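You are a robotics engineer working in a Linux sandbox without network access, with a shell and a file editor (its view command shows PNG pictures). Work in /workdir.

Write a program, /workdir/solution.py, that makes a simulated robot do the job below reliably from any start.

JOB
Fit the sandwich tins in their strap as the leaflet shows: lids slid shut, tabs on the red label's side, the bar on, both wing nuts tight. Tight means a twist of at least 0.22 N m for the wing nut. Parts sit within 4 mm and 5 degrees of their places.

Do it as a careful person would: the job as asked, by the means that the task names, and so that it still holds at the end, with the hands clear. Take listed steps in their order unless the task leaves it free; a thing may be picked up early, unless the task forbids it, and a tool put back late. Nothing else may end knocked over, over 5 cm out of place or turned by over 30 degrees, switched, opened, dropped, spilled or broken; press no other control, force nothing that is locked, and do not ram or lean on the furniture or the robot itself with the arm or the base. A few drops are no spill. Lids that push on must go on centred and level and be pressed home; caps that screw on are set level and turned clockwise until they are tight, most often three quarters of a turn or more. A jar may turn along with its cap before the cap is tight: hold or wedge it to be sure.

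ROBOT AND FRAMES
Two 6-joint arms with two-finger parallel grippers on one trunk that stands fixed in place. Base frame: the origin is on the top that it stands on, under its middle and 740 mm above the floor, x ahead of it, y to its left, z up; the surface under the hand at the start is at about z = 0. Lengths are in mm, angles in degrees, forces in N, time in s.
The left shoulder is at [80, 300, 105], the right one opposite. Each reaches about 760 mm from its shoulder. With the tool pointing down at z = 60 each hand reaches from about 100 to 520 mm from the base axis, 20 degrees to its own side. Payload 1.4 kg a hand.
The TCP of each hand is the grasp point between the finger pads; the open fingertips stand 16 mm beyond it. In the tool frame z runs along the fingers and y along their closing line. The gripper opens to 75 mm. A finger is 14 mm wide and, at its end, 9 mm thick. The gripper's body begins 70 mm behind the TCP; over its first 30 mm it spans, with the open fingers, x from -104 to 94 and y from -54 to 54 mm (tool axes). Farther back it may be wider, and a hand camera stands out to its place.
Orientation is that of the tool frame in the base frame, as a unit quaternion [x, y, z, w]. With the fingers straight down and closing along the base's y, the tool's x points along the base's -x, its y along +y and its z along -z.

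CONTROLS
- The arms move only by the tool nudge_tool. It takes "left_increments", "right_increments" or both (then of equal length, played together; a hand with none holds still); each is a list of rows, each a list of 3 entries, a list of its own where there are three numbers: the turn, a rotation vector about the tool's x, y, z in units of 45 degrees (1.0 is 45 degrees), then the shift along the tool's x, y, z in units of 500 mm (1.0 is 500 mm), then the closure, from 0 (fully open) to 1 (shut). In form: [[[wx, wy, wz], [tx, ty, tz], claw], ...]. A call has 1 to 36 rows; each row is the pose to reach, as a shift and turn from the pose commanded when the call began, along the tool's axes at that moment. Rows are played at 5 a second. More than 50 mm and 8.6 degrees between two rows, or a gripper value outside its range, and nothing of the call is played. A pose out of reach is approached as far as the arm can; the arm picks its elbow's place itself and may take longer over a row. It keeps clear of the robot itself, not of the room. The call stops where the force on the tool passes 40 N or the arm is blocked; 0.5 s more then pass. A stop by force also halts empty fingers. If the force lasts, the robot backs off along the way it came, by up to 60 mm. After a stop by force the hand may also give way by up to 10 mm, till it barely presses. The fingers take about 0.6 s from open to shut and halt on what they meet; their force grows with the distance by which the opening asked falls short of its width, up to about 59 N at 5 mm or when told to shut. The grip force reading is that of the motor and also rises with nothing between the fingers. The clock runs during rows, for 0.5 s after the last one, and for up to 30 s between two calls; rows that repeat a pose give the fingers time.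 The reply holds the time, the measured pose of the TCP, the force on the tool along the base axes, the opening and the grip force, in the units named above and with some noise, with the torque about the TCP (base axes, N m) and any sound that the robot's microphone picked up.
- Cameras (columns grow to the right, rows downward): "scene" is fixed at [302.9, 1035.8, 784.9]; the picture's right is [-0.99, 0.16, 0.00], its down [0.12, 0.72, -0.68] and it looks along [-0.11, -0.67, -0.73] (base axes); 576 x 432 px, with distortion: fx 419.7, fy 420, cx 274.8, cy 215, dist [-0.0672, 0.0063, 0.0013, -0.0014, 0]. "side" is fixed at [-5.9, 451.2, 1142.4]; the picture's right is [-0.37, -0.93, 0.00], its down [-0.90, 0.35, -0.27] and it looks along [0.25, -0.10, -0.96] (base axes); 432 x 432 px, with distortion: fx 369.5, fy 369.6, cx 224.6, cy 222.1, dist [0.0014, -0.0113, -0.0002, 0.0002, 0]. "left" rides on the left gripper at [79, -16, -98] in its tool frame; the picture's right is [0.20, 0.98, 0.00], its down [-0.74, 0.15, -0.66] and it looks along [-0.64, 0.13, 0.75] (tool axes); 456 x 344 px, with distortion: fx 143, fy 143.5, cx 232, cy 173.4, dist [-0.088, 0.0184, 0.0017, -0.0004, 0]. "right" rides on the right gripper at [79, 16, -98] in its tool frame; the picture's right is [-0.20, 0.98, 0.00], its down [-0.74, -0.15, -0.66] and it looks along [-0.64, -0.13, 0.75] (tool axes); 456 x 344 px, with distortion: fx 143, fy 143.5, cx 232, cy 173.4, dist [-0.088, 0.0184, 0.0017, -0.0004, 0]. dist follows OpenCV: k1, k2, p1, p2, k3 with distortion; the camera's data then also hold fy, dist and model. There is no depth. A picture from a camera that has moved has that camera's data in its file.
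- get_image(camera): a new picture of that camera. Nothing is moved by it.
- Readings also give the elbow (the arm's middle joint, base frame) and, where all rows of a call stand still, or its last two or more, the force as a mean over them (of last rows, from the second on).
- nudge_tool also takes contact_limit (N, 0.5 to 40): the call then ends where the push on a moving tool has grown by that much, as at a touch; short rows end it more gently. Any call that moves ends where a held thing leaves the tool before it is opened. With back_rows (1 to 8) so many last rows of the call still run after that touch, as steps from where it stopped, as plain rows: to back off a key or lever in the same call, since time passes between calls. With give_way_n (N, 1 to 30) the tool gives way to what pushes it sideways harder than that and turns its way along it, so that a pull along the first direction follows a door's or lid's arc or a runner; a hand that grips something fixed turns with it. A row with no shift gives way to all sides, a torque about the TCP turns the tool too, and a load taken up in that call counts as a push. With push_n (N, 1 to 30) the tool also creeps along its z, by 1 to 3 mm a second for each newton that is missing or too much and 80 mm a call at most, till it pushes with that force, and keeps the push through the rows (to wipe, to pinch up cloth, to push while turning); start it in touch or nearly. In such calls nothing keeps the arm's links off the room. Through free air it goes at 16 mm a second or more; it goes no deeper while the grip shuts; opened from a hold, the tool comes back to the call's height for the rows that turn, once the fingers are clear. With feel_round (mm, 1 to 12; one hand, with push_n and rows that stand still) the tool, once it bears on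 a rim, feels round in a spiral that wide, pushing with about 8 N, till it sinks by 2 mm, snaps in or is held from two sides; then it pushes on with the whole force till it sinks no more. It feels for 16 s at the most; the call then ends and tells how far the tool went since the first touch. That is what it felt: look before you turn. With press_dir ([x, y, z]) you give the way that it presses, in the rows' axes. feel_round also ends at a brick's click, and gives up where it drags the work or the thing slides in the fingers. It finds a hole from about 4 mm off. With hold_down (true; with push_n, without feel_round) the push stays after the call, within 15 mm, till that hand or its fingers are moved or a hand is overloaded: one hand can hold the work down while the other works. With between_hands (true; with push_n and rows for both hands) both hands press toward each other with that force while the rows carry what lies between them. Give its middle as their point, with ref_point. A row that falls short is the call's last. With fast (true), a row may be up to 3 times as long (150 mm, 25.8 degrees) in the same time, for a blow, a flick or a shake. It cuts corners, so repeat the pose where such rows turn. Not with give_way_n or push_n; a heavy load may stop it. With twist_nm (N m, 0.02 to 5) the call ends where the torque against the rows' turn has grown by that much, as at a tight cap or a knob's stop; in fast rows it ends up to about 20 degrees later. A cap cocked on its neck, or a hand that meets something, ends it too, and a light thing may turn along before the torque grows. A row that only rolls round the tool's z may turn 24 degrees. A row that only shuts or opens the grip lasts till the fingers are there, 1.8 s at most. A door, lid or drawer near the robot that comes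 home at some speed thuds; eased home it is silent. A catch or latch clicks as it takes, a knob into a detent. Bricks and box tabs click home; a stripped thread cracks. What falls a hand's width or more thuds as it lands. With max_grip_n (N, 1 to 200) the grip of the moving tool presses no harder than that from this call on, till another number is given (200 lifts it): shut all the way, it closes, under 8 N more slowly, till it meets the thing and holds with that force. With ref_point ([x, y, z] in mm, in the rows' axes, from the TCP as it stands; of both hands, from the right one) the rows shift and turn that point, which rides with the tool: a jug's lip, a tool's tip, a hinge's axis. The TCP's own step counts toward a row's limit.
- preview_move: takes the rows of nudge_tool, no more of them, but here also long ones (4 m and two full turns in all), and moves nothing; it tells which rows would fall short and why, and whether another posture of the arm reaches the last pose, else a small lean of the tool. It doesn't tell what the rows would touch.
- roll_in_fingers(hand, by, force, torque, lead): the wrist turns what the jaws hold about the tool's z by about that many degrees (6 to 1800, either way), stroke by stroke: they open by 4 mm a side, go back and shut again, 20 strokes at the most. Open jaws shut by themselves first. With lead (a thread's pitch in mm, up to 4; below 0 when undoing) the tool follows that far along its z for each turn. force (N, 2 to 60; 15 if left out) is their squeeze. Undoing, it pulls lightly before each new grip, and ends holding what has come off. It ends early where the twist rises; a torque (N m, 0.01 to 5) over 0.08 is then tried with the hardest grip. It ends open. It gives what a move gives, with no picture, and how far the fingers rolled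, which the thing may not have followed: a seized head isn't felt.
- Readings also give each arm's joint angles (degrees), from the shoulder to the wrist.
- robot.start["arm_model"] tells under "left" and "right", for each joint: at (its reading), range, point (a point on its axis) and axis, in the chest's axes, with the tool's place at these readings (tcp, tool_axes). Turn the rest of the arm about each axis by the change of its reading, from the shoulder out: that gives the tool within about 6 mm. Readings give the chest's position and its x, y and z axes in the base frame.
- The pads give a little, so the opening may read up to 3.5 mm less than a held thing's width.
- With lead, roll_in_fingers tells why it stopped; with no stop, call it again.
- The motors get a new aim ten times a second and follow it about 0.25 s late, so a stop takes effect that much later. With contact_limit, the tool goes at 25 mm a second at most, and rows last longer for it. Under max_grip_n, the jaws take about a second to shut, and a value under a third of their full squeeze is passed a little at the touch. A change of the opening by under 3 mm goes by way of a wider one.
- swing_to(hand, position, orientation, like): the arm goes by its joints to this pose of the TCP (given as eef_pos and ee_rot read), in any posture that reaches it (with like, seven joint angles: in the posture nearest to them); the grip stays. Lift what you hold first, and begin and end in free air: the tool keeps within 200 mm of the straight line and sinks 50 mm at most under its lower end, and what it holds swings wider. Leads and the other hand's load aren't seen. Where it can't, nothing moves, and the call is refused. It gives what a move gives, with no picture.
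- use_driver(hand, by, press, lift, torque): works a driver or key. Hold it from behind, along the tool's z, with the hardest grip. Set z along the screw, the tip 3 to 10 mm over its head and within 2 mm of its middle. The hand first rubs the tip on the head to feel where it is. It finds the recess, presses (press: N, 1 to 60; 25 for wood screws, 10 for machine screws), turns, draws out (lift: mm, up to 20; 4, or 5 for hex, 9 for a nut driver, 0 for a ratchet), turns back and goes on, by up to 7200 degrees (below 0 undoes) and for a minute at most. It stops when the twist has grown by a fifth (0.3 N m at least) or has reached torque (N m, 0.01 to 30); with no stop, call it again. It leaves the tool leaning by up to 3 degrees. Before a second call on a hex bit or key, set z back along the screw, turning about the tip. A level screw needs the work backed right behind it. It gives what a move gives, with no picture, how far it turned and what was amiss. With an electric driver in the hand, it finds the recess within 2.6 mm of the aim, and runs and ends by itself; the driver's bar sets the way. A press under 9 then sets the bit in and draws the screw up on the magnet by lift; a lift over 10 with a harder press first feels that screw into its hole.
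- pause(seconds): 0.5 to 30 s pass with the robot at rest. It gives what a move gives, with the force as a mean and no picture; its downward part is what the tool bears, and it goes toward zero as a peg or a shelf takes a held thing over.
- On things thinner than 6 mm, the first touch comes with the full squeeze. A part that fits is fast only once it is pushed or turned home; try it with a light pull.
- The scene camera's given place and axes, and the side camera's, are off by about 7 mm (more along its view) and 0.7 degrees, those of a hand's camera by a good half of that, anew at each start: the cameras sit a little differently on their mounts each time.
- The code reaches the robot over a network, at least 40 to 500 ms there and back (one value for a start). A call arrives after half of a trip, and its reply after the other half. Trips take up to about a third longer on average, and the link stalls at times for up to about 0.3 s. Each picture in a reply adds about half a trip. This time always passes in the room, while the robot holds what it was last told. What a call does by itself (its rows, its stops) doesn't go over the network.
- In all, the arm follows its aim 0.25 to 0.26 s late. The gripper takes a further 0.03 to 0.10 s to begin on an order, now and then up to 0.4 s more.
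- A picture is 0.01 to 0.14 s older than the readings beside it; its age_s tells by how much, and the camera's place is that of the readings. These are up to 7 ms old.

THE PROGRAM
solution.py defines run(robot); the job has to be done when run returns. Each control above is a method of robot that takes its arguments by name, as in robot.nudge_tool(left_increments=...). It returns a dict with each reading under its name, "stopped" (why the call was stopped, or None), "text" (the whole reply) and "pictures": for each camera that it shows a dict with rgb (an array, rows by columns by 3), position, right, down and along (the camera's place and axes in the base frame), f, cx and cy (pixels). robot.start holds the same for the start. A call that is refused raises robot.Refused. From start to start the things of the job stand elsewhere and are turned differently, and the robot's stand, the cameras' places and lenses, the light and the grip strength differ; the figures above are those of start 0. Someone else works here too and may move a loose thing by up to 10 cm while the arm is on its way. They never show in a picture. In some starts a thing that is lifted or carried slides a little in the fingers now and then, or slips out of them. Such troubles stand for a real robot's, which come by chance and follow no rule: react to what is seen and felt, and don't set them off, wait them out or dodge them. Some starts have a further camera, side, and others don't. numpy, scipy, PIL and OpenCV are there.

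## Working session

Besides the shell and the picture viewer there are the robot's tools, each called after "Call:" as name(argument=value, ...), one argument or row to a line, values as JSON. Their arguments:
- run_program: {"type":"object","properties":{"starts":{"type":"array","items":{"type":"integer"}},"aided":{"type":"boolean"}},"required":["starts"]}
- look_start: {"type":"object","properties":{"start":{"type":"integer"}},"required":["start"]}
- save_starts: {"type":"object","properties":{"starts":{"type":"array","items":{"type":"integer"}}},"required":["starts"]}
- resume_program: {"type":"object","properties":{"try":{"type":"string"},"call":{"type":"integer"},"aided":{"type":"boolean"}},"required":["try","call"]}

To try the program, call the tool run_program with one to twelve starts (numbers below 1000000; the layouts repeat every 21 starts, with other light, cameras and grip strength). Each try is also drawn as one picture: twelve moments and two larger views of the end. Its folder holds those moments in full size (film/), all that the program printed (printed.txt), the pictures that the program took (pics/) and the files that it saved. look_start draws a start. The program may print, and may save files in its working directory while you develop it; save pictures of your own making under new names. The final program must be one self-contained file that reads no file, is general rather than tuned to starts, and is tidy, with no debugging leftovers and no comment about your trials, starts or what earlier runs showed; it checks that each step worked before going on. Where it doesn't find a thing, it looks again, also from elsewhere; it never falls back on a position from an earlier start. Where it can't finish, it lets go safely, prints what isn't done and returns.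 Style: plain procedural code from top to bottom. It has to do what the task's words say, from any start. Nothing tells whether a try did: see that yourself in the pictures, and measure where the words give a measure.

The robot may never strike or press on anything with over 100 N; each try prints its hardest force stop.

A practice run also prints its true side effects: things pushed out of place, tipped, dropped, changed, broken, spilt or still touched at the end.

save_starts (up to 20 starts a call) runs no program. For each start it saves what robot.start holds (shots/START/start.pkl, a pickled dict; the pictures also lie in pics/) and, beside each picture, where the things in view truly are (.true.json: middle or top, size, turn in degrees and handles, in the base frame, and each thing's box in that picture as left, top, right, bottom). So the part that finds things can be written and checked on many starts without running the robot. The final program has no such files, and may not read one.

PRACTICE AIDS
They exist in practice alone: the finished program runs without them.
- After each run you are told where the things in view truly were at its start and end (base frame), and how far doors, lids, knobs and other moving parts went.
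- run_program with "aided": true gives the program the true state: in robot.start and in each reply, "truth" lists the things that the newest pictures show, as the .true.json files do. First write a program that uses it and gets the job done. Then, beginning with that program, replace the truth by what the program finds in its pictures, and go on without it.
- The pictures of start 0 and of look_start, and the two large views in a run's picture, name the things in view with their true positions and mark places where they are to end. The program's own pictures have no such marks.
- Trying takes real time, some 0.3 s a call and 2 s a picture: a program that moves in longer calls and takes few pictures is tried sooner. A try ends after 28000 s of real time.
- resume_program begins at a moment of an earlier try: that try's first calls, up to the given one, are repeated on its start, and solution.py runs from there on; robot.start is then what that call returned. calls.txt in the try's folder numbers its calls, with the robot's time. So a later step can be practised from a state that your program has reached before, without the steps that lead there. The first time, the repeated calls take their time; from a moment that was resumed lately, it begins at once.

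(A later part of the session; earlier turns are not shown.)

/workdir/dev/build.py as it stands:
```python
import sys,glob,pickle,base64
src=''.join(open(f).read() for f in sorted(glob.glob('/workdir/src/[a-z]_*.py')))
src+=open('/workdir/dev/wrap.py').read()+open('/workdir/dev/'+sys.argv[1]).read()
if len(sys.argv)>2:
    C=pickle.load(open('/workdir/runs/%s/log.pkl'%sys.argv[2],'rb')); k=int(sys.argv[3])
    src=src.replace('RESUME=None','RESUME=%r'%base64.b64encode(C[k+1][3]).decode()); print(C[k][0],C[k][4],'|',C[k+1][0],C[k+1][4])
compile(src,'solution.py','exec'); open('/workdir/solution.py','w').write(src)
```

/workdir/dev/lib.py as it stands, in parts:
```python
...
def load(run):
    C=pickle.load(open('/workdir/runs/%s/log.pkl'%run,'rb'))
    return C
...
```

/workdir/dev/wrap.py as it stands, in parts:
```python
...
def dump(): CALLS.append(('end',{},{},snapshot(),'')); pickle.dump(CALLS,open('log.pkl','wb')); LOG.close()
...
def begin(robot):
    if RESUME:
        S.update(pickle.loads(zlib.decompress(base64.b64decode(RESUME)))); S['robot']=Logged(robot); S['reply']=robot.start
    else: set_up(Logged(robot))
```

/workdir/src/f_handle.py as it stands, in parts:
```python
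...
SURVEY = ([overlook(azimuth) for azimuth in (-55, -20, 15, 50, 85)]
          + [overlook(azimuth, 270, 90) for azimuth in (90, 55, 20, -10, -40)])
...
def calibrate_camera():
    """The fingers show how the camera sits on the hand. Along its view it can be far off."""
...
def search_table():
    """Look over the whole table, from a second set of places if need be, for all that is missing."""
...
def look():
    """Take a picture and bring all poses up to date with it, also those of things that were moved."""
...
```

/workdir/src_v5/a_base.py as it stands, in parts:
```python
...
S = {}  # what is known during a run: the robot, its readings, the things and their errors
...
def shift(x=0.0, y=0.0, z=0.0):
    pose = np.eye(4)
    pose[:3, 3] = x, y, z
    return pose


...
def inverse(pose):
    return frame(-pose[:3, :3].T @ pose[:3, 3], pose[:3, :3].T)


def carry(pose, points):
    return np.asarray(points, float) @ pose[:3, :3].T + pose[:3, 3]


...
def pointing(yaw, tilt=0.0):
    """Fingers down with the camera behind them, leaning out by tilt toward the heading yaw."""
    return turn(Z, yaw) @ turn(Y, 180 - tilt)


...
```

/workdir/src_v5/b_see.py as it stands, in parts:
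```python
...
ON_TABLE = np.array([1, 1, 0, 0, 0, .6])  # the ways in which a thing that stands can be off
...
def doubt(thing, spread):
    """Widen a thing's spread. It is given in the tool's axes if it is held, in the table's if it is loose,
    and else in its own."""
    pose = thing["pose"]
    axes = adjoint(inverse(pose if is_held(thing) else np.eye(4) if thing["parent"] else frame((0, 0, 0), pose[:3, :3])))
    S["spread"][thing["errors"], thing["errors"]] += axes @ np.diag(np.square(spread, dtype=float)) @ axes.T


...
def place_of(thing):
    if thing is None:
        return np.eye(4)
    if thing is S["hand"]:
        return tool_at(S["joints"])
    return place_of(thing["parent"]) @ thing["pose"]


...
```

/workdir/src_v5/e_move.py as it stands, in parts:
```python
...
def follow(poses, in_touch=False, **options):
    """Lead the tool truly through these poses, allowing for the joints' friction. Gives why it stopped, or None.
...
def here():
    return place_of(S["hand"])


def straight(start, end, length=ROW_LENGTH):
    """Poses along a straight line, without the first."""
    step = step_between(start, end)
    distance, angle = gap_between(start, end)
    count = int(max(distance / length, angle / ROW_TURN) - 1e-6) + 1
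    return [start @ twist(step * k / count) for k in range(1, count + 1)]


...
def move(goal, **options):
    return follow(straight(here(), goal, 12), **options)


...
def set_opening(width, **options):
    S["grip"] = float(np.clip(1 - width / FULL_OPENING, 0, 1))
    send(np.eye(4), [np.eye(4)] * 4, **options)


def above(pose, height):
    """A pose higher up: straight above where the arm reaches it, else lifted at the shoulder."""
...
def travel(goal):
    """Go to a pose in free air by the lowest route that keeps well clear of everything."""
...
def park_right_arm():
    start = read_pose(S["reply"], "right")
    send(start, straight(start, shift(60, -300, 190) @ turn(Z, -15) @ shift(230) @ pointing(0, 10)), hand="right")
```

View /workdir/view/a.png

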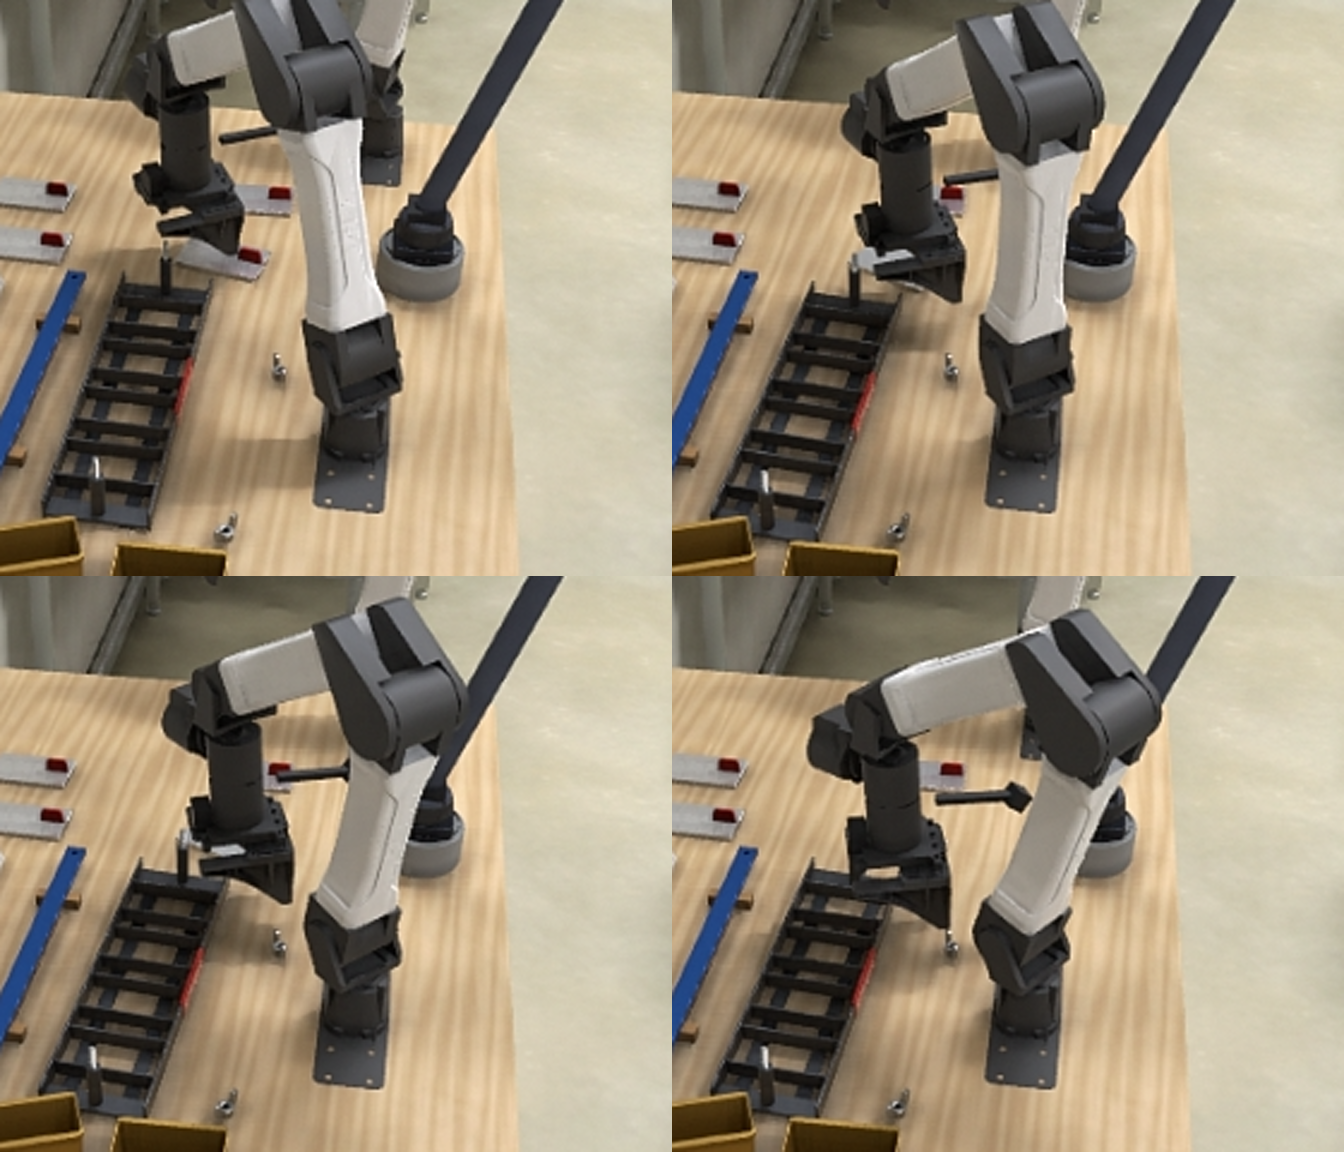

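```bash
cd /workdir/dev; head -50 y10.py; echo ------; head -50 y11.py; echo -----; head -50 y12.py; ls ../runs | tr '\n' ' ' | cut -c1-2500
```

```text
PATHS=[([[42.06, 41.5, 65.91, 70.93, 90.05, 80.23], [43.01, 39.64, 69.24, 69.33, 90.09, 80.17], [43.97, 37.78, 72.56, 67.74, 90.13, 80.12], [44.49, 36.19, 75.12, 66.77, 90.16, 79.99], [45.02, 34.61, 77.68, 65.8, 90.18, 79.85], [45.54, 33.02, 80.24, 64.82, 90.21, 79.72], [45.98, 31.13, 83.15, 63.8, 90.24, 79.5], [46.42, 29.24, 86.07, 62.79, 90.27, 79.28], [46.86, 27.34, 88.99, 61.77, 90.3, 79.06], [47.6, 24.56, 92.57, 60.98, 90.33, 78.82], [48.35, 21.78, 96.16, 60.2, 90.37, 78.58], [49.21, 19.19, 99.68, 59.28, 90.39, 78.45], [50.08, 16.61, 103.19, 58.36, 90.41, 78.33], [50.52, 14.35, 106.09, 57.75, 90.44, 77.78], [50.96, 12.09, 108.98, 57.14, 90.47, 77.23], [51.46, 9.89, 112.09, 56.25, 90.47, 77.25], [51.95, 7.69, 115.19, 55.37, 90.46, 77.26], [51.86, 5.67, 117.46, 55.16, 90.5, 76.2], [51.76, 3.66, 119.72, 54.94, 90.53, 75.15], [50.95, 1.79, 121.69, 54.87, 90.58, 73.88], [50.13, -0.07, 123.66, 54.8, 90.63, 72.62], [46.94, -3.2, 126.8, 55.03, 90.72, 68.44], [43.42, -6.64, 128.12, 57.55, 90.8, 62.94], [40.91, -10.36, 131.25, 58.21, 90.86, 59.44], [37.99, -14.07, 134.16, 59.1, 90.93, 55.54], [33.14, -16.57, 135.92, 59.94, 91.05, 48.71], [26.15, -17.7, 136.7, 60.37, 91.23, 40.73], [21.94, -18.05, 133.75, 63.51, 91.34, 35.54], [17.83, -17.92, 130.75, 66.49, 91.46, 30.45], [13.96, -17.14, 128.34, 68.23, 91.57, 25.59], [10.09, -16.35, 125.94, 69.98, 91.68, 20.73], [3.75, -15.24, 125.12, 69.27, 91.88, 12.41], [-1.75, -15.07, 125.0, 69.26, 92.05, 4.94], [-7.17, -14.49, 124.56, 69.14, 92.22, -2.46], [-12.43, -13.52, 123.86, 68.87, 92.4, -9.68], [-17.63, -10.67, 121.65, 68.16, 92.56, -15.87]], 1.0), ([[60.8, -5.7, 129.97, 58.15, 97.25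, -66.49], [59.14, -6.71, 131.3, 58.49, 96.79, -61.74], [57.23, -7.79, 132.48, 58.8, 96.33, -57.78], [54.95, -8.88, 133.38, 59.13, 96.13, -56.16], [52.5, -9.95, 134.25, 59.46, 95.95, -54.71], [49.41, -10.54, 134.71, 59.84, 95.62, -51.94], [46.09, -11.11, 135.14, 60.19, 95.3, -49.4], [42.53, -12.31, 133.88, 62.65, 95.02, -47.11], [38.74, -13.36, 132.72, 65.04, 94.76, -45.03], [35.33, -14.13, 133.49, 65.27, 94.7, -44.54], [31.74, -14.79, 133.97, 65.47, 94.66, -44.21], [27.82, -14.93, 132.39, 66.98, 94.69, -44.27], [23.89, -14.8, 130.88, 68.43, 94.72, -44.32], [19.5, -14.41, 130.75, 68.52, 94.53, -42.77], [15.01, -14.09, 130.52, 68.57, 94.39, -41.39], [11.02, -13.99, 130.45, 68.53, 94.49, -41.62], [7.01, -13.72, 130.25, 68.35, 94.61, -41.93], [2.75, -14.13, 131.2, 67.48, 94.84, -42.44], [-1.62, -14.09, 131.81, 66.84, 95.04, -42.89], [-5.19, -14.11, 132.52, 66.21, 95.05, -41.99], [-8.84, -13.85, 133.13, 65.52, 95.07, -41.72], [-12.09, -15.02, 135.17, 64.22, 95.48, -45.24], [-15.34, -16.19, 137.21, 62.91, 95.88, -48.75], [-22.14, -15.39, 138.38, 60.93, 96.29, -51.62], [-28.72, -12.59, 136.11, 59.89, 96.66, -54.29], [-33.1, -8.34, 132.71, 58.97, 96.79, -54.75], [-34.3, -5.72, 130.4, 58.75, 96.69, -53.71], [-35.5, -3.1, 128.09, 58.54, 96.59, -52.67], [-36.9, -0.08, 125.19, 59.1, 96.14, -50.15], [-38.21, 2.86, 122.2, 59.55, 95.93, -47.53], [-39.06, 5.3, 119.5, 59.94, 95.84, -46.42], [-39.92, 7.74, 116.79, 60.33, 95.75, -45.31], [-40.34, 9.75, 114.4, 60.66, 95.89, -46.01], [-40.77, 11.76, 112.0, 60.99, 96.03, -46.7], [-40.56, 13.98, 109.2, 61.8, 95.73, -44.35], [-40.36, 16.21, 106.4, 62.62, 95.43, -41.99]], 1.0)]
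def run(robot):
    begin(robot); park_right_arm(); travel(SURVEY[0]); calibrate_camera(); search_table()
    for (js,g),ks in zip(PATHS,((19,23,25,27,29),(8,12,17,20,22,24))):
        S['grip']=g; js=[np.array(j) for j in js]
        a=ks[0]-4
        for k in ks:
            travel(tool_at(js[a])); t0=S['reply']['clock']
            send(links(S['aim'])[3],[links(j)[3] for j in js[a:k+1]]); S['aim']=js[k]
            j=S['joints']; p0=here(); t1=S['reply']['clock']; F=S['reply']['left_wrist_force']
            look()
            print(k,'dur %.1f for %d'%(t1-t0,k+1-a),j-js[k],'seen',(here()-p0)[:3,3],S['strap']['fit'],F)
        travel(overlook(0))
    dump()
------
def run(robot):
    begin(robot); park_right_arm(); travel(SURVEY[0]); calibrate_camera(); search_table()
    set_opening(34); st=S['strap']
    def probe(name,poses,end):
        base=place_of(st); travel(base@poses[0]); look(); base=place_of(st); out=[]
        for p in poses:
            move(base@p); doubt(st,2*ON_TABLE); look()
            d=np.linalg.norm(carry(place_of(st),(0,end,0))-carry(base,(0,end,0)))
            if d>2.5: break
        print(name,'moved %.1f'%d,'stud top in tool',carry(inverse(here())@place_of(st),(0,end,77))); move(base@poses[0]); move(above(here(),60))
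    for z,x0 in ((88,-30),(83,-42),(77,-48),(68,-52),(58,-60)):
        probe('front',[shift(x,-200,z)@pointing(0) for x in range(x0,x0+36,3)],-180)
    for z,x in ((88,0),(80,-22),(68,-28),(68,0)):
        probe('side',[shift(x,180+y,z)@pointing(0) for y in range(42,10,-3)],180)
    dump()
-----
PATHS=[([[42.06, 41.5, 65.91, 70.93, 90.05, 80.23], [43.01, 39.64, 69.24, 69.33, 90.09, 80.17], [43.97, 37.78, 72.56, 67.74, 90.13, 80.12], [44.49, 36.19, 75.12, 66.77, 90.16, 79.99], [45.02, 34.61, 77.68, 65.8, 90.18, 79.85], [45.54, 33.02, 80.24, 64.82, 90.21, 79.72], [45.98, 31.13, 83.15, 63.8, 90.24, 79.5], [46.42, 29.24, 86.07, 62.79, 90.27, 79.28], [46.86, 27.34, 88.99, 61.77, 90.3, 79.06], [47.6, 24.56, 92.57, 60.98, 90.33, 78.82], [48.35, 21.78, 96.16, 60.2, 90.37, 78.58], [49.21, 19.19, 99.68, 59.28, 90.39, 78.45], [50.08, 16.61, 103.19, 58.36, 90.41, 78.33], [50.52, 14.35, 106.09, 57.75, 90.44, 77.78], [50.96, 12.09, 108.98, 57.14, 90.47, 77.23], [51.46, 9.89, 112.09, 56.25, 90.47, 77.25], [51.95, 7.69, 115.19, 55.37, 90.46, 77.26], [51.86, 5.67, 117.46, 55.16, 90.5, 76.2], [51.76, 3.66, 119.72, 54.94, 90.53, 75.15], [50.95, 1.79, 121.69, 54.87, 90.58, 73.88], [50.13, -0.07, 123.66, 54.8, 90.63, 72.62], [46.94, -3.2, 126.8, 55.03, 90.72, 68.44], [43.42, -6.64, 128.12, 57.55, 90.8, 62.94], [40.91, -10.36, 131.25, 58.21, 90.86, 59.44], [37.99, -14.07, 134.16, 59.1, 90.93, 55.54], [33.14, -16.57, 135.92, 59.94, 91.05, 48.71], [26.15, -17.7, 136.7, 60.37, 91.23, 40.73], [21.94, -18.05, 133.75, 63.51, 91.34, 35.54], [17.83, -17.92, 130.75, 66.49, 91.46, 30.45], [13.96, -17.14, 128.34, 68.23, 91.57, 25.59], [10.09, -16.35, 125.94, 69.98, 91.68, 20.73], [3.75, -15.24, 125.12, 69.27, 91.88, 12.41], [-1.75, -15.07, 125.0, 69.26, 92.05, 4.94], [-7.17, -14.49, 124.56, 69.14, 92.22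, -2.46], [-12.43, -13.52, 123.86, 68.87, 92.4, -9.68], [-17.63, -10.67, 121.65, 68.16, 92.56, -15.87]], 1.0), ([[60.8, -5.7, 129.97, 58.15, 97.25, -66.49], [59.14, -6.71, 131.3, 58.49, 96.79, -61.74], [57.23, -7.79, 132.48, 58.8, 96.33, -57.78], [54.95, -8.88, 133.38, 59.13, 96.13, -56.16], [52.5, -9.95, 134.25, 59.46, 95.95, -54.71], [49.41, -10.54, 134.71, 59.84, 95.62, -51.94], [46.09, -11.11, 135.14, 60.19, 95.3, -49.4], [42.53, -12.31, 133.88, 62.65, 95.02, -47.11], [38.74, -13.36, 132.72, 65.04, 94.76, -45.03], [35.33, -14.13, 133.49, 65.27, 94.7, -44.54], [31.74, -14.79, 133.97, 65.47, 94.66, -44.21], [27.82, -14.93, 132.39, 66.98, 94.69, -44.27], [23.89, -14.8, 130.88, 68.43, 94.72, -44.32], [19.5, -14.41, 130.75, 68.52, 94.53, -42.77], [15.01, -14.09, 130.52, 68.57, 94.39, -41.39], [11.02, -13.99, 130.45, 68.53, 94.49, -41.62], [7.01, -13.72, 130.25, 68.35, 94.61, -41.93], [2.75, -14.13, 131.2, 67.48, 94.84, -42.44], [-1.62, -14.09, 131.81, 66.84, 95.04, -42.89], [-5.19, -14.11, 132.52, 66.21, 95.05, -41.99], [-8.84, -13.85, 133.13, 65.52, 95.07, -41.72], [-12.09, -15.02, 135.17, 64.22, 95.48, -45.24], [-15.34, -16.19, 137.21, 62.91, 95.88, -48.75], [-22.14, -15.39, 138.38, 60.93, 96.29, -51.62], [-28.72, -12.59, 136.11, 59.89, 96.66, -54.29], [-33.1, -8.34, 132.71, 58.97, 96.79, -54.75], [-34.3, -5.72, 130.4, 58.75, 96.69, -53.71], [-35.5, -3.1, 128.09, 58.54, 96.59, -52.67], [-36.9, -0.08, 125.19, 59.1, 96.14, -50.15], [-38.21, 2.86, 122.2, 59.55, 95.93, -47.53], [-39.06, 5.3, 119.5, 59.94, 95.84, -46.42], [-39.92, 7.74, 116.79, 60.33, 95.75, -45.31], [-40.34, 9.75, 114.4, 60.66, 95.89, -46.01], [-40.77, 11.76, 112.0, 60.99, 96.03, -46.7], [-40.56, 13.98, 109.2, 61.8, 95.73, -44.35], [-40.36, 16.21, 106.4, 62.62, 95.43, -41.99]], 1.0)]
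def run(robot):
    begin(robot); note_reply(robot.pause(seconds=.5)); js=[np.array(j) for j in PATHS[0][0]]
    look(); base=place_of(S['strap'])
    for dx in (4,8,12,16,20,24):
        ps=[shift(dx*min(1,max(0,i-12)/5))@links(j)[3] for i,j in enumerate(js)]
        send(links(S['aim'])[3],ps); S['aim']=solve_joints(ps[-1])
        F=S['reply']['left_wrist_force']; j=S['joints']; doubt(S['strap'],2*ON_TABLE); look()
        d=step_between(base,place_of(S['strap']))
        print(dx,j-S['aim'],d,round(S['strap']['fit'] or 0,2),F)
        if np.abs(d).max()>6: break
        travel(tool_at(js[0]))
    dump()
003_start3 004_start0 005_start0 006_start0 007_start0 008_start15 009_start0 009_start4 010_start0 010_start10 010_start11 010_start12 010_start13 010_start14 010_start15 010_start19 010_start20 010_start3 010_start6 010_start9 011_start0 012_start0 013_start0 013_start8 013_start9 014_start0 014_start1 014_start11 014_start13 014_start15 014_start3 014_start5 014_start8 015_start21 015_start22 015_start26 015_start29 015_start32 015_start34 016_start3 017_start21 017_start22 017_start26 017_start44 017_start46 017_start48 017_start49 017_start51 018_start21 018_start26 018_start49 018_start51 019_start26 019_start51 020_start51 021_start26 021_start51 022_start115 022_start117 022_start119 022_start121 022_start122 022_start123 022_start124 022_start125 023_start115 023_start122 024_start126 024_start127 024_start128 024_start129 024_start130 024_start131 024_start132 024_start133 024_start135 024_start137 024_start139 024_start141 025_start127 026_start133 027_start127 028_start130 029_start127 030_start127 031_start127 032_start127 033_start130 034_start130 035_start0 035_start2 035_start5 035_start8 036_start5 037_start10 037_start2 037_start5 037_start8 038_start142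 038_start143 038_start144 038_start145 038_start146 038_start147 038_start148 038_start149 038_start150 038_start151 038_start152 038_start153 039_start145 040_start145 041_start145 
```

```bash
cd /workdir; cat > dev/y15.py <<'E'
def run(robot):
    begin(robot); park_right_arm(); travel(SURVEY[0]); calibrate_camera(); search_table()
    set_opening(60); st=S['strap']
    def probe(name,poses,end):
        base=place_of(st); travel(shift(z=60)@base@poses[0]); look(); base=place_of(st); move(base@poses[0]); look(); base=place_of(st)
        for p in poses[1:]:
            move(base@p); doubt(st,3*ON_TABLE); look()
            d=np.linalg.norm(carry(place_of(st),(0,end,0))-carry(base,(0,end,0)))
            if d>2.5: break
        print(name,'moved %.1f'%d,'stud top in tool',carry(inverse(here())@place_of(st),(0,end,77)),round(st['fit'] or 0,2)); move(base@poses[0]); move(above(here(),70))
    try:
        for h,y in ((55,42),(48,42),(42,42),(35,42),(29,42),(29,10),(35,55)):
            for end in (180,):
                probe('front',[shift(x,end+y,h)@pointing(0) for x in range(-115,-40,6)],end)
        for h,x in ((48,-60),(42,-60),(30,-60),(35,-80)):
            probe('side',[shift(x,-180-y,h)@pointing(0) for y in range(88,30,-6)],-180)
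    finally: dump()
E
python dev/build.py y15.py; python - <<'E'
import json,glob
for s in range(21):
    fs=glob.glob('/workdir/shots/%d/pics/*scene.true.json'%s)
    if fs:
        T=json.load(open(fs[0])); T=T if isinstance(T,list) else T.get('things',T)
        print(s,[(t['name'][:9],[round(x) for x in t['middle'][:2]]) for t in T if t['name'] in('tin strap','wing nut')])
E
```

```text
Traceback (most recent call last):
  File "<stdin>", line 6, in <module>
KeyError: 'middle'
```

```bash
cd /workdir; python - <<'E'
import json,glob
for s in range(21):
    fs=glob.glob('/workdir/shots/%d/pics/*scene.true.json'%s)
    if fs:
        T=json.load(open(fs[0])); T=T if isinstance(T,list) else T.get('things',T)
        if s==0: print(str(T[0])[:300])
        g=lambda t:[v for k,v in t.items() if 'mid' in k or 'cent' in k or 'pos' in k][0]
        print(s,[(t['name'][:4],[round(x) for x in g(t)[:2]]) for t in T if t['name'] in('tin strap','wing nut')])
E
```

```text
{'name': 'tin strap', 'centre': [315.0, 256.0, 39.0], 'size': [384.0, 106.0, 77.0], 'yaw': -84.0, 'tilt': 0, 'foot_top_z': [0.0, 77.0], 'box': [194, 135, 261, 260]}
0 [('tin ', [315, 256]), ('wing', [171, 406]), ('wing', [191, 194])]
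1 [('tin ', [312, 268]), ('wing', [125, 403]), ('wing', [161, 198])]
2 [('tin ', [313, 270]), ('wing', [119, 85])]
3 [('tin ', [317, 259]), ('wing', [212, 385]), ('wing', [90, 119])]
4 [('tin ', [319, 258]), ('wing', [158, 415]), ('wing', [145, 134])]
5 [('tin ', [306, 274]), ('wing', [112, 401]), ('wing', [183, 148])]
6 [('tin ', [315, 288]), ('wing', [118, 455]), ('wing', [115, 157])]
7 [('tin ', [308, 270]), ('wing', [171, 424]), ('wing', [218, 167])]
8 [('tin ', [335, 278]), ('wing', [192, 385]), ('wing', [167, 61])]
9 [('tin ', [332, 288]), ('wing', [202, 334]), ('wing', [203, 109])]
10 [('tin ', [299, 281]), ('wing', [158, 386]), ('wing', [173, 186])]
11 [('tin ', [416, 211]), ('wing', [414, 360]), ('wing', [207, 316])]
12 [('tin ', [326, 253]), ('wing', [120, 416]), ('wing', [136, 97])]
13 [('tin ', [401, 202]), ('wing', [484, 430]), ('wing', [241, 253])]
14 [('tin ', [311, 257]), ('wing', [176, 392]), ('wing', [134, 205])]
15 [('tin ', [435, 190]), ('wing', [328, 381]), ('wing', [192, 142])]
16 [('tin ', [315, 262]), ('wing', [181, 437]), ('wing', [140, 103])]
17 [('tin ', [307, 272]), ('wing', [160, 492]), ('wing', [87, 137])]
18 [('tin ', [328, 287]), ('wing', [185, 404]), ('wing', [106, 182])]
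19 [('tin ', [293, 263]), ('wing', [173, 453]), ('wing', [146, 209])]
20 [('tin ', [291, 279]), ('wing', [182, 353]), ('wing', [126, 101])]
```

Call:
run_program(
  starts=[8,18],
)

```text
start 8: the program ran to its end; ended at 377 s after 267 calls; force stops 3, the hardest at 43 N; side effects: none; picture: runs/042_start8/film.png
truly, at the start (base frame, mm): tin strap middle [335.0, 278.0, 39.0], turned -90.0 degrees; sandwich tin middle [265.0, 528.0, 24.0], turned -91.0 degrees; sliding lid middle [209.0, -9.0, 13.0], turned -85.0 degrees; sandwich tin middle [279.0, 644.0, 24.0], turned -73.0 degrees; sliding lid middle [230.0, -137.0, 13.0], turned -66.0 degrees; sandwich tin middle [396.0, 540.0, 24.0], turned -87.0 degrees; sliding lid middle [495.0, 6.0, 13.0], turned -96.0 degrees; sandwich tin middle [477.0, 642.0, 24.0], turned -72.0 degrees; sliding lid middle [388.0, -136.0, 13.0], turned -77.0 degrees; locking bar middle [450.0, 282.0, 18.0], turned -92.0 degrees; wing nut middle [192.0, 385.0, 11.0], turned -140.0 degrees; wing nut middle [167.0, 61.0, 11.0], turned -57.0 degrees; bar rest middle [450.0, 282.0, 7.0], turned -92.0 degrees; tin strap leaflet middle [603.0, 295.0, 133.0], turned -93.0 degrees
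truly, at the end (base frame, mm): tin strap middle [357.0, 300.0, 39.0], turned -95.0 degrees; sandwich tin middle [399.0, 538.0, 24.0], turned -87.0 degrees; sliding lid middle [209.0, -9.0, 13.0], turned -85.0 degrees; sandwich tin middle [279.0, 644.0, 24.0], turned -73.0 degrees; sliding lid middle [230.0, -137.0, 13.0], turned -66.0 degrees; sandwich tin middle [499.0, 538.0, 24.0], turned -87.0 degrees; sliding lid middle [495.0, 6.0, 13.0], turned -96.0 degrees; sandwich tin middle [477.0, 642.0, 24.0], turned -72.0 degrees; sliding lid middle [388.0, -136.0, 13.0], turned -77.0 degrees; locking bar middle [450.0, 282.0, 18.0], turned -92.0 degrees; wing nut middle [192.0, 385.0, 11.0], turned -140.0 degrees; wing nut middle [167.0, 61.0, 11.0], turned -57.0 degrees; bar rest middle [450.0, 282.0, 7.0], turned -92.0 degrees; tin strap leaflet middle [603.0, 295.0, 133.0], turned -93.0 degrees
front moved 1.7 stud top in tool [-66.9 -43.2 -17.6] 0.8
front moved 8.1 stud top in tool [-55.  -41.2 -28.8] 0.8
front moved 5.3 stud top in tool [-83.2 -40.2 -35.5] 0.79
front moved 6.0 stud top in tool [-83.4 -40.9 -43. ] 0.8
front moved 5.2 stud top in tool [-99.5 -41.1 -48.9] 0.79
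front moved 2.5 stud top in tool [-68.8  -9.9 -47. ] 0.77
front moved 7.2 stud top in tool [-83.4 -55.5 -43.3] 0.81
side moved 0.2 stud top in tool [-61.4  34.6 -29.2] 0.78
side moved 6.5 stud top in tool [-58.8  57.5 -35.7] 0.76
side moved 10.3 stud top in tool [-58.2  59.2 -47.8] 0.76
side moved 6.0 stud top in tool [-80.4  57.2 -42.1] 0.79

start 18: the program ran to its end; ended at 330 s after 253 calls; force stops 0; side effects: none; picture: runs/042_start18/film.png
truly, at the start (base frame, mm): tin strap middle [328.0, 287.0, 39.0], turned -93.0 degrees; sandwich tin middle [198.0, 541.0, 24.0], turned -76.0 degrees; sliding lid middle [259.0, 8.0, 13.0], turned -96.0 degrees; sandwich tin middle [260.0, 654.0, 24.0], turned -98.0 degrees; sliding lid middle [211.0, -125.0, 13.0], turned -50.0 degrees; sandwich tin middle [390.0, 548.0, 24.0], turned -103.0 degrees; sliding lid middle [471.0, -7.0, 13.0], turned -85.0 degrees; sandwich tin middle [522.0, 578.0, 24.0], turned -51.0 degrees; sliding lid middle [456.0, -104.0, 13.0], turned -78.0 degrees; locking bar middle [439.0, 255.0, 18.0], turned -90.0 degrees; wing nut middle [185.0, 404.0, 11.0], turned -99.0 degrees; wing nut middle [106.0, 182.0, 11.0], turned -98.0 degrees; bar rest middle [439.0, 255.0, 7.0], turned -90.0 degrees; tin strap leaflet middle [602.0, 271.0, 133.0], turned -86.0 degrees
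truly, at the end (base frame, mm): tin strap middle [358.0, 309.0, 39.0], turned -99.0 degrees; sandwich tin middle [322.0, 565.0, 24.0], turned -101.0 degrees; sliding lid middle [254.0, 3.0, 13.0], turned -96.0 degrees; sandwich tin middle [260.0, 654.0, 24.0], turned -98.0 degrees; sliding lid middle [211.0, -125.0, 13.0], turned -50.0 degrees; sandwich tin middle [420.0, 544.0, 24.0], turned -101.0 degrees; sliding lid middle [471.0, -7.0, 13.0], turned -85.0 degrees; sandwich tin middle [523.0, 578.0, 24.0], turned -51.0 degrees; sliding lid middle [456.0, -104.0, 13.0], turned -78.0 degrees; locking bar middle [443.0, 255.0, 18.0], turned -92.0 degrees; wing nut middle [185.0, 404.0, 11.0], turned -99.0 degrees; wing nut middle [106.0, 182.0, 11.0], turned -98.0 degrees; bar rest middle [443.0, 255.0, 7.0], turned -92.0 degrees; tin strap leaflet middle [602.0, 271.0, 133.0], turned -86.0 degrees
front moved 10.2 stud top in tool [-54.9 -41.1 -21.6] 0.78
front moved 6.7 stud top in tool [-55.  -41.6 -29.7] 0.76
front moved 7.3 stud top in tool [-97.7 -47.7 -36.6] 0.7
front moved 6.1 stud top in tool [-83.3 -41.7 -42.5] 0.77
front moved 5.4 stud top in tool [-99.9 -41.9 -47.5] 0.76
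front moved 9.9 stud top in tool [-85.7  -9.3 -49.4] 0.75
front moved 7.1 stud top in tool [-83.2 -56.  -42.8] 0.77
side moved 0.8 stud top in tool [-61.8  33.7 -29.2] 0.74
side moved 6.8 stud top in tool [-58.3  57.5 -35.1] 0.7
side moved 12.2 stud top in tool [-59.1  59.9 -48.2] 0.71
side moved 7.1 stud top in tool [-80.4  57.3 -42.9] 0.75
```

```bash
cd /workdir; cat > dev/y15.py <<'E'
def run(robot):
    begin(robot); park_right_arm(); travel(SURVEY[0]); calibrate_camera(); search_table()
    set_opening(60); st=S['strap']
    travel(place_of(st)@shift(-70,-180,100)@pointing(0)); look()
    try:
        for x,y in ((-45,42),(-62,42),(-75,42),(-88,42),(-104,42),(-88,28),(-88,15),(-88,0),(-88,-15),(-88,-28),(-88,-42),(-75,0),(-75,15),(-75,-15),(-75,24),(-104,0),(-88,62)):
            at=lambda h: place_of(st)@shift(x,-180-y,h)@pointing(0)
            move(at(75)); look(); move(at(66 if x>-50 else 54)); 
            stop=follow(straight(here(),at(19),4),in_touch=True,contact_limit=5); doubt(st,2*ON_TABLE); look()
            print((x,y),bool(stop),carry(inverse(here())@place_of(st),(0,-180,77)),round(st['fit'] or 0,2)); move(at(75))
    finally: dump()
E
python dev/build.py y15.py
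```

```text
(no output)
```

Call:
run_program(
  starts=[9],
)

```text
start 9: the program ran to its end; ended at 206 s after 131 calls; force stops 0; side effects: none; picture: runs/043_start9/film.png
truly, at the start (base frame, mm): tin strap middle [332.0, 288.0, 39.0], turned -92.0 degrees; sandwich tin middle [243.0, 543.0, 24.0], turned -94.0 degrees; sliding lid middle [186.0, 12.0, 13.0], turned -92.0 degrees; sandwich tin middle [272.0, 678.0, 24.0], turned -86.0 degrees; sliding lid middle [206.0, -123.0, 13.0], turned -91.0 degrees; sandwich tin middle [391.0, 545.0, 24.0], turned -75.0 degrees; sliding lid middle [327.0, 25.0, 13.0], turned -89.0 degrees; sandwich tin middle [471.0, 631.0, 24.0], turned -88.0 degrees; sliding lid middle [371.0, -137.0, 13.0], turned -83.0 degrees; locking bar middle [444.0, 267.0, 18.0], turned -90.0 degrees; wing nut middle [202.0, 334.0, 11.0], turned -90.0 degrees; wing nut middle [203.0, 109.0, 11.0], turned -76.0 degrees; bar rest middle [444.0, 267.0, 7.0], turned -90.0 degrees; tin strap leaflet middle [585.0, 262.0, 133.0], turned -91.0 degrees
truly, at the end (base frame, mm): tin strap middle [332.0, 288.0, 39.0], turned -92.0 degrees; sandwich tin middle [243.0, 543.0, 24.0], turned -94.0 degrees; sliding lid middle [186.0, 12.0, 13.0], turned -92.0 degrees; sandwich tin middle [272.0, 678.0, 24.0], turned -86.0 degrees; sliding lid middle [206.0, -123.0, 13.0], turned -91.0 degrees; sandwich tin middle [391.0, 545.0, 24.0], turned -75.0 degrees; sliding lid middle [327.0, 25.0, 13.0], turned -89.0 degrees; sandwich tin middle [471.0, 631.0, 24.0], turned -88.0 degrees; sliding lid middle [371.0, -137.0, 13.0], turned -83.0 degrees; locking bar middle [444.0, 267.0, 18.0], turned -90.0 degrees; wing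 nut middle [202.0, 334.0, 11.0], turned -90.0 degrees; wing nut middle [203.0, 109.0, 11.0], turned -76.0 degrees; bar rest middle [444.0, 267.0, 7.0], turned -90.0 degrees; tin strap leaflet middle [585.0, 262.0, 133.0], turned -91.0 degrees
(-45, 42) True [-46.3  42.1 -11.8] 0.79
(-62, 42) True [-62.1  42.4 -31.5] 0.8
(-75, 42) True [-75.   42.7 -32.1] 0.8
(-88, 42) True [-89.1  42.1 -45.8] 0.8
(-104, 42) True [-104.6   42.7  -52.8] 0.8
(-88, 28) False [-88.2  27.5 -57.9] 0.79
(-88, 15) False [-86.9  15.1 -57.2] 0.79
(-88, 0) False [-88.2  -0.1 -57.2] 0.78
(-88, -15) False [-88.  -16.  -58.3] 0.75
(-88, -28) False [-88.  -27.8 -57. ] 0.74
(-88, -42) True [-87.2 -41.8 -45.9] 0.79
(-75, 0) True [-74.9   0.6 -47.2] 0.8
(-75, 15) True [-75.9  15.1 -47. ] 0.79
(-75, -15) True [-73.9 -13.9 -46.8] 0.77
(-75, 24) True [-75.5  26.  -47.6] 0.8
(-104, 0) False [-104.    -0.3  -57.5] 0.77
(-88, 62) True [-88.   62.3 -53.4] 0.8
```

```bash
cd /workdir/dev; cat t11.py; echo ----; cat t9.py; echo ----; cat ed.py; grep -n "FINGER_POINTS\|FINGER_BOXES\|FINGER_STEPS\|finger_points" ../src/*.py | cut -c1-140
```

```text
from t9 import *
for s in map(int,sys.argv[1:]):
    stage(s); line='%2d'%s; t0=time.time(); st=S['strap']
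    for t,p in zip(known('tin'),POCKETS): put(t,st,shift(0,p,2),np.zeros(6))
    for t,p in zip(known('lid'),known('tin')): put(t,p,shift(z=LID_SEAT),np.zeros(6))
    bar=known('bar')[0]
    if abs(off_by(bar, place_of(st))[5])>90: bar['pose']=bar['pose']@turn(Z,180)
    try: line+=desc(bar,*plan_pick(bar,lambda h:[on(st,0,0,z)@h for z in(87,52)]))
    except Trouble: line+=' XXX'
    put(bar,st,shift(z=POST_TOP),np.zeros(6))
    for stud,t in zip(STUDS,sorted(known("nut"),key=lambda n:off_by(n,place_of(st))[1])):
        try:
            line+=desc(t,*plan_pick(t,lambda h:[over_stud(stud,z,0,h) for z in(87,67)]))
            l,g=plan_strokes(t,stud); line+=' [%d %d]'%(l,g[0]['cost'])
        except Trouble as e: line+=' XXX '+str(e)
        put(t,st,shift(0,stud,60),np.zeros(6))
    print(line,'%.1f'%(time.time()-t0),flush=True)
----
from t6 import *
def say(*a,**k): pass
def meets_robot(t): return False
import lib; lib.meets_robot=meets_robot
PERT=float(os.environ.get('PERT',0))
def nearest_loose(kind): return min((t for t in known(kind) if not t['done']),key=lambda t:(not ranked_grips(t,place_of(t),obstacles(without=t)),from_shoulder(t)))
def stage(s):
    class R: start=dict(left_eef_pos=[397,297,132],left_ee_rot=[0,1,0,0],left_grip_width=75,pictures=dict(left=dict(position=[0,0,0],right=[1,0,0],down=[0,1,0],along=[0,0,1])))
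    set_up(R); S['rests']=[]; T=truths(s)
    for t in S['things']:
        if t['kind'] not in [k for k,_ in T]: continue
        i=[k for k,_ in T].index(t['kind']); p=T.pop(i)[1]
        if t['kind']=='bar': p=p@shift(z=14); S['rests']=[p]
        put(t,None,FOOT@turn(Z,PERT)@inverse(FOOT)@p,np.zeros(6))
    x,y=cells(WORK_AREA); l=carry(inverse(place_of(S['strap'])),np.dstack([x,y,0*x])); S['table']=within(l[...,0],l[...,1],(-330,400,-560,560))
rad=from_shoulder
def desc(t,hold,spot):
    if hold is None: return " XXX"
    return ' %s%d:%d%s'%(t['kind'][0],rad(t),hold['cost'],'' if spot is None else '>%d'%np.hypot(*(spot[:2,3]-[60,300])))
if __name__=='__main__':
  for s in map(int,sys.argv[1:]):
    stage(s); line='%2d'%s; t0=time.time(); st=S['strap']
    for pocket in POCKETS:
        t=nearest_loose('tin')
        try: line+=desc(t,*plan_pick(t,lambda h:[on(st,0,pocket,2+z)@h for z in(0,28)]))
        except Trouble: line+=' XXX'
        put(t,st,shift(0,pocket,2),np.zeros(6)); t['done']=True
    for tin in sorted(known('tin'),key=lambda t:t['pose'][1,3]):
        t=nearest_loose('lid')
        try: line+=desc(t,*plan_pick(t,lambda h:[on(tin,-b,0,LID_SEAT+z)@h for b,z in((93,15),(93,0),(0,0))]))
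        except Trouble: line+=' XXX'
        put(t,tin,shift(z=LID_SEAT),np.zeros(6)); t['done']=True
    print(line,'%.1f'%(time.time()-t0),flush=True)
----
def sub(f,old,new):
    p='/workdir/src/'+f; s=open(p).read(); assert s.count(old)==1,(f,s.count(old),old); open(p,'w').write(s.replace(old,new))
def between(f,a,b,new):
    p='/workdir/src/'+f; s=open(p).read(); i=s.index(a); j=s.index(b,i) if b else len(s); open(p,'w').write(s[:i]+new+s[j:])
../src/d_room.py:23:FINGER_STEPS = (7, 9, 4.5, 16), (33, 11, -15, 4.5), (52, 18, -36, -15), (70, 25, -62, -36)
../src/d_room.py:24:FINGER_BOXES = [(box(-out, 7, s * .5, s * (thick + .5), *z), BLACK) for s in (-1, 1) for out, thick, *z in FINGER_STEPS]
../src/d_room.py:25:FINGER_POINTS = np.vstack([make_shape(FINGER_BOXES, 10)["points"]] + [corners for corners, _ in FINGER_BOXES])
../src/d_room.py:52:def finger_points(opening):
../src/d_room.py:53:    return FINGER_POINTS + np.sign(FINGER_POINTS * (0, 1, 0)) * opening / 2
../src/d_room.py:61:    points = carry(tool, finger_points(opening) if load is None else np.vstack([finger_points(opening), load]))
../src/d_room.py:158:            points = np.vstack([body_points("nut"), carry(tips[0], FINGER_POINTS)])
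../src/e_move.py:185:    points = np.vstack([load, finger_points(S["width"]), HAND_BALLS[:, :3]])
```

```bash
cd /workdir; cat > dev/y15.py <<'E'
def run(robot):
    begin(robot); park_right_arm(); travel(SURVEY[0]); calibrate_camera(); search_table()
    set_opening(60); st=S['strap']
    travel(place_of(st)@shift(-70,-180,110)@pointing(0)); look()
    try:
        for x,y in ((-20,40),(-20,42.5),(-20,45),(-42,45),(-42,48),(-42,51),(-42,54),(-70,55),(-70,58),(-70,61),(-70,64),(-42,26),(-20,26),(-70,26),(-42,0),(-10,0),(11,42),(16,42),(-30,35),(-36,35),(-39,35),(-53,40),(-57,40)):
            at=lambda h: place_of(st)@shift(x,-180-y,h)@pointing(0)
            move(at(102)); look(); move(at(97 if x>-50 else 72)); 
            stop=follow(straight(here(),at(26),4),in_touch=True,contact_limit=5); doubt(st,2*ON_TABLE); look()
            print((x,y),bool(stop),carry(inverse(here())@place_of(st),(0,-180,77))); move(at(102))
    finally: dump()
E
python dev/build.py y15.py; cd dev; export OMP_NUM_THREADS=1; (timeout 550 python t9.py $(seq 0 20) > o1.txt 2>&1 &) ; (timeout 550 python t11.py $(seq 0 20) > o2.txt 2>&1 &)
```

```text
(no output)
```

Call:
run_program(
  starts=[9],
)

```text
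start 9: the program ran to its end; ended at 265 s after 167 calls; force stops 0; side effects: none; picture: runs/044_start9/film.png
truly, at the start (base frame, mm): tin strap middle [332.0, 288.0, 39.0], turned -92.0 degrees; sandwich tin middle [243.0, 543.0, 24.0], turned -94.0 degrees; sliding lid middle [186.0, 12.0, 13.0], turned -92.0 degrees; sandwich tin middle [272.0, 678.0, 24.0], turned -86.0 degrees; sliding lid middle [206.0, -123.0, 13.0], turned -91.0 degrees; sandwich tin middle [391.0, 545.0, 24.0], turned -75.0 degrees; sliding lid middle [327.0, 25.0, 13.0], turned -89.0 degrees; sandwich tin middle [471.0, 631.0, 24.0], turned -88.0 degrees; sliding lid middle [371.0, -137.0, 13.0], turned -83.0 degrees; locking bar middle [444.0, 267.0, 18.0], turned -90.0 degrees; wing nut middle [202.0, 334.0, 11.0], turned -90.0 degrees; wing nut middle [203.0, 109.0, 11.0], turned -76.0 degrees; bar rest middle [444.0, 267.0, 7.0], turned -90.0 degrees; tin strap leaflet middle [585.0, 262.0, 133.0], turned -91.0 degrees
truly, at the end (base frame, mm): tin strap middle [332.0, 288.0, 39.0], turned -92.0 degrees; sandwich tin middle [243.0, 543.0, 24.0], turned -94.0 degrees; sliding lid middle [186.0, 12.0, 13.0], turned -92.0 degrees; sandwich tin middle [272.0, 678.0, 24.0], turned -86.0 degrees; sliding lid middle [206.0, -123.0, 13.0], turned -91.0 degrees; sandwich tin middle [391.0, 545.0, 24.0], turned -75.0 degrees; sliding lid middle [327.0, 25.0, 13.0], turned -89.0 degrees; sandwich tin middle [471.0, 631.0, 24.0], turned -88.0 degrees; sliding lid middle [371.0, -137.0, 13.0], turned -83.0 degrees; locking bar middle [444.0, 267.0, 18.0], turned -90.0 degrees; wing nut middle [202.0, 334.0, 11.0], turned -90.0 degrees; wing nut middle [203.0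, 109.0, 11.0], turned -76.0 degrees; bar rest middle [444.0, 267.0, 7.0], turned -90.0 degrees; tin strap leaflet middle [585.0, 262.0, 133.0], turned -91.0 degrees
(-20, 40) True [-20.5  40.6   6.3]
(-20, 42.5) True [-22.2  41.4   6.2]
(-20, 45) True [-21.1  44.7 -11.6]
(-42, 45) True [-42.4  45.5 -11.7]
(-42, 48) True [-43.6  47.  -12.2]
(-42, 51) True [-42.5  51.5 -13.8]
(-42, 54) True [-43.4  53.3 -31.6]
(-70, 55) True [-70.6  55.6 -31.9]
(-70, 58) True [-72.1  58.1 -33.8]
(-70, 61) False [-70.2  62.5 -50.5]
(-70, 64) False [-69.4  65.9 -51.2]
(-42, 26) True [-41.6  26.4 -36. ]
(-20, 26) True [-20.3  25.6 -17.4]
(-70, 26) True [-70.3  26.1 -47.3]
(-42, 0) True [-42.6   0.7 -38. ]
(-10, 0) True [-10.3   0.1 -38.3]
(11, 42) True [ 9.8 42.3  4.6]
(16, 42) False [ 15.8  41.1 -51. ]
(-30, 35) True [-31.   34.7   6.6]
(-36, 35) True [-37.2  35.1 -11.7]
(-39, 35) True [-38.9  35.6 -11.5]
(-53, 40) True [-54.7  40.3 -31.7]
(-57, 40) True [-57.2  40.4 -31.7]
```

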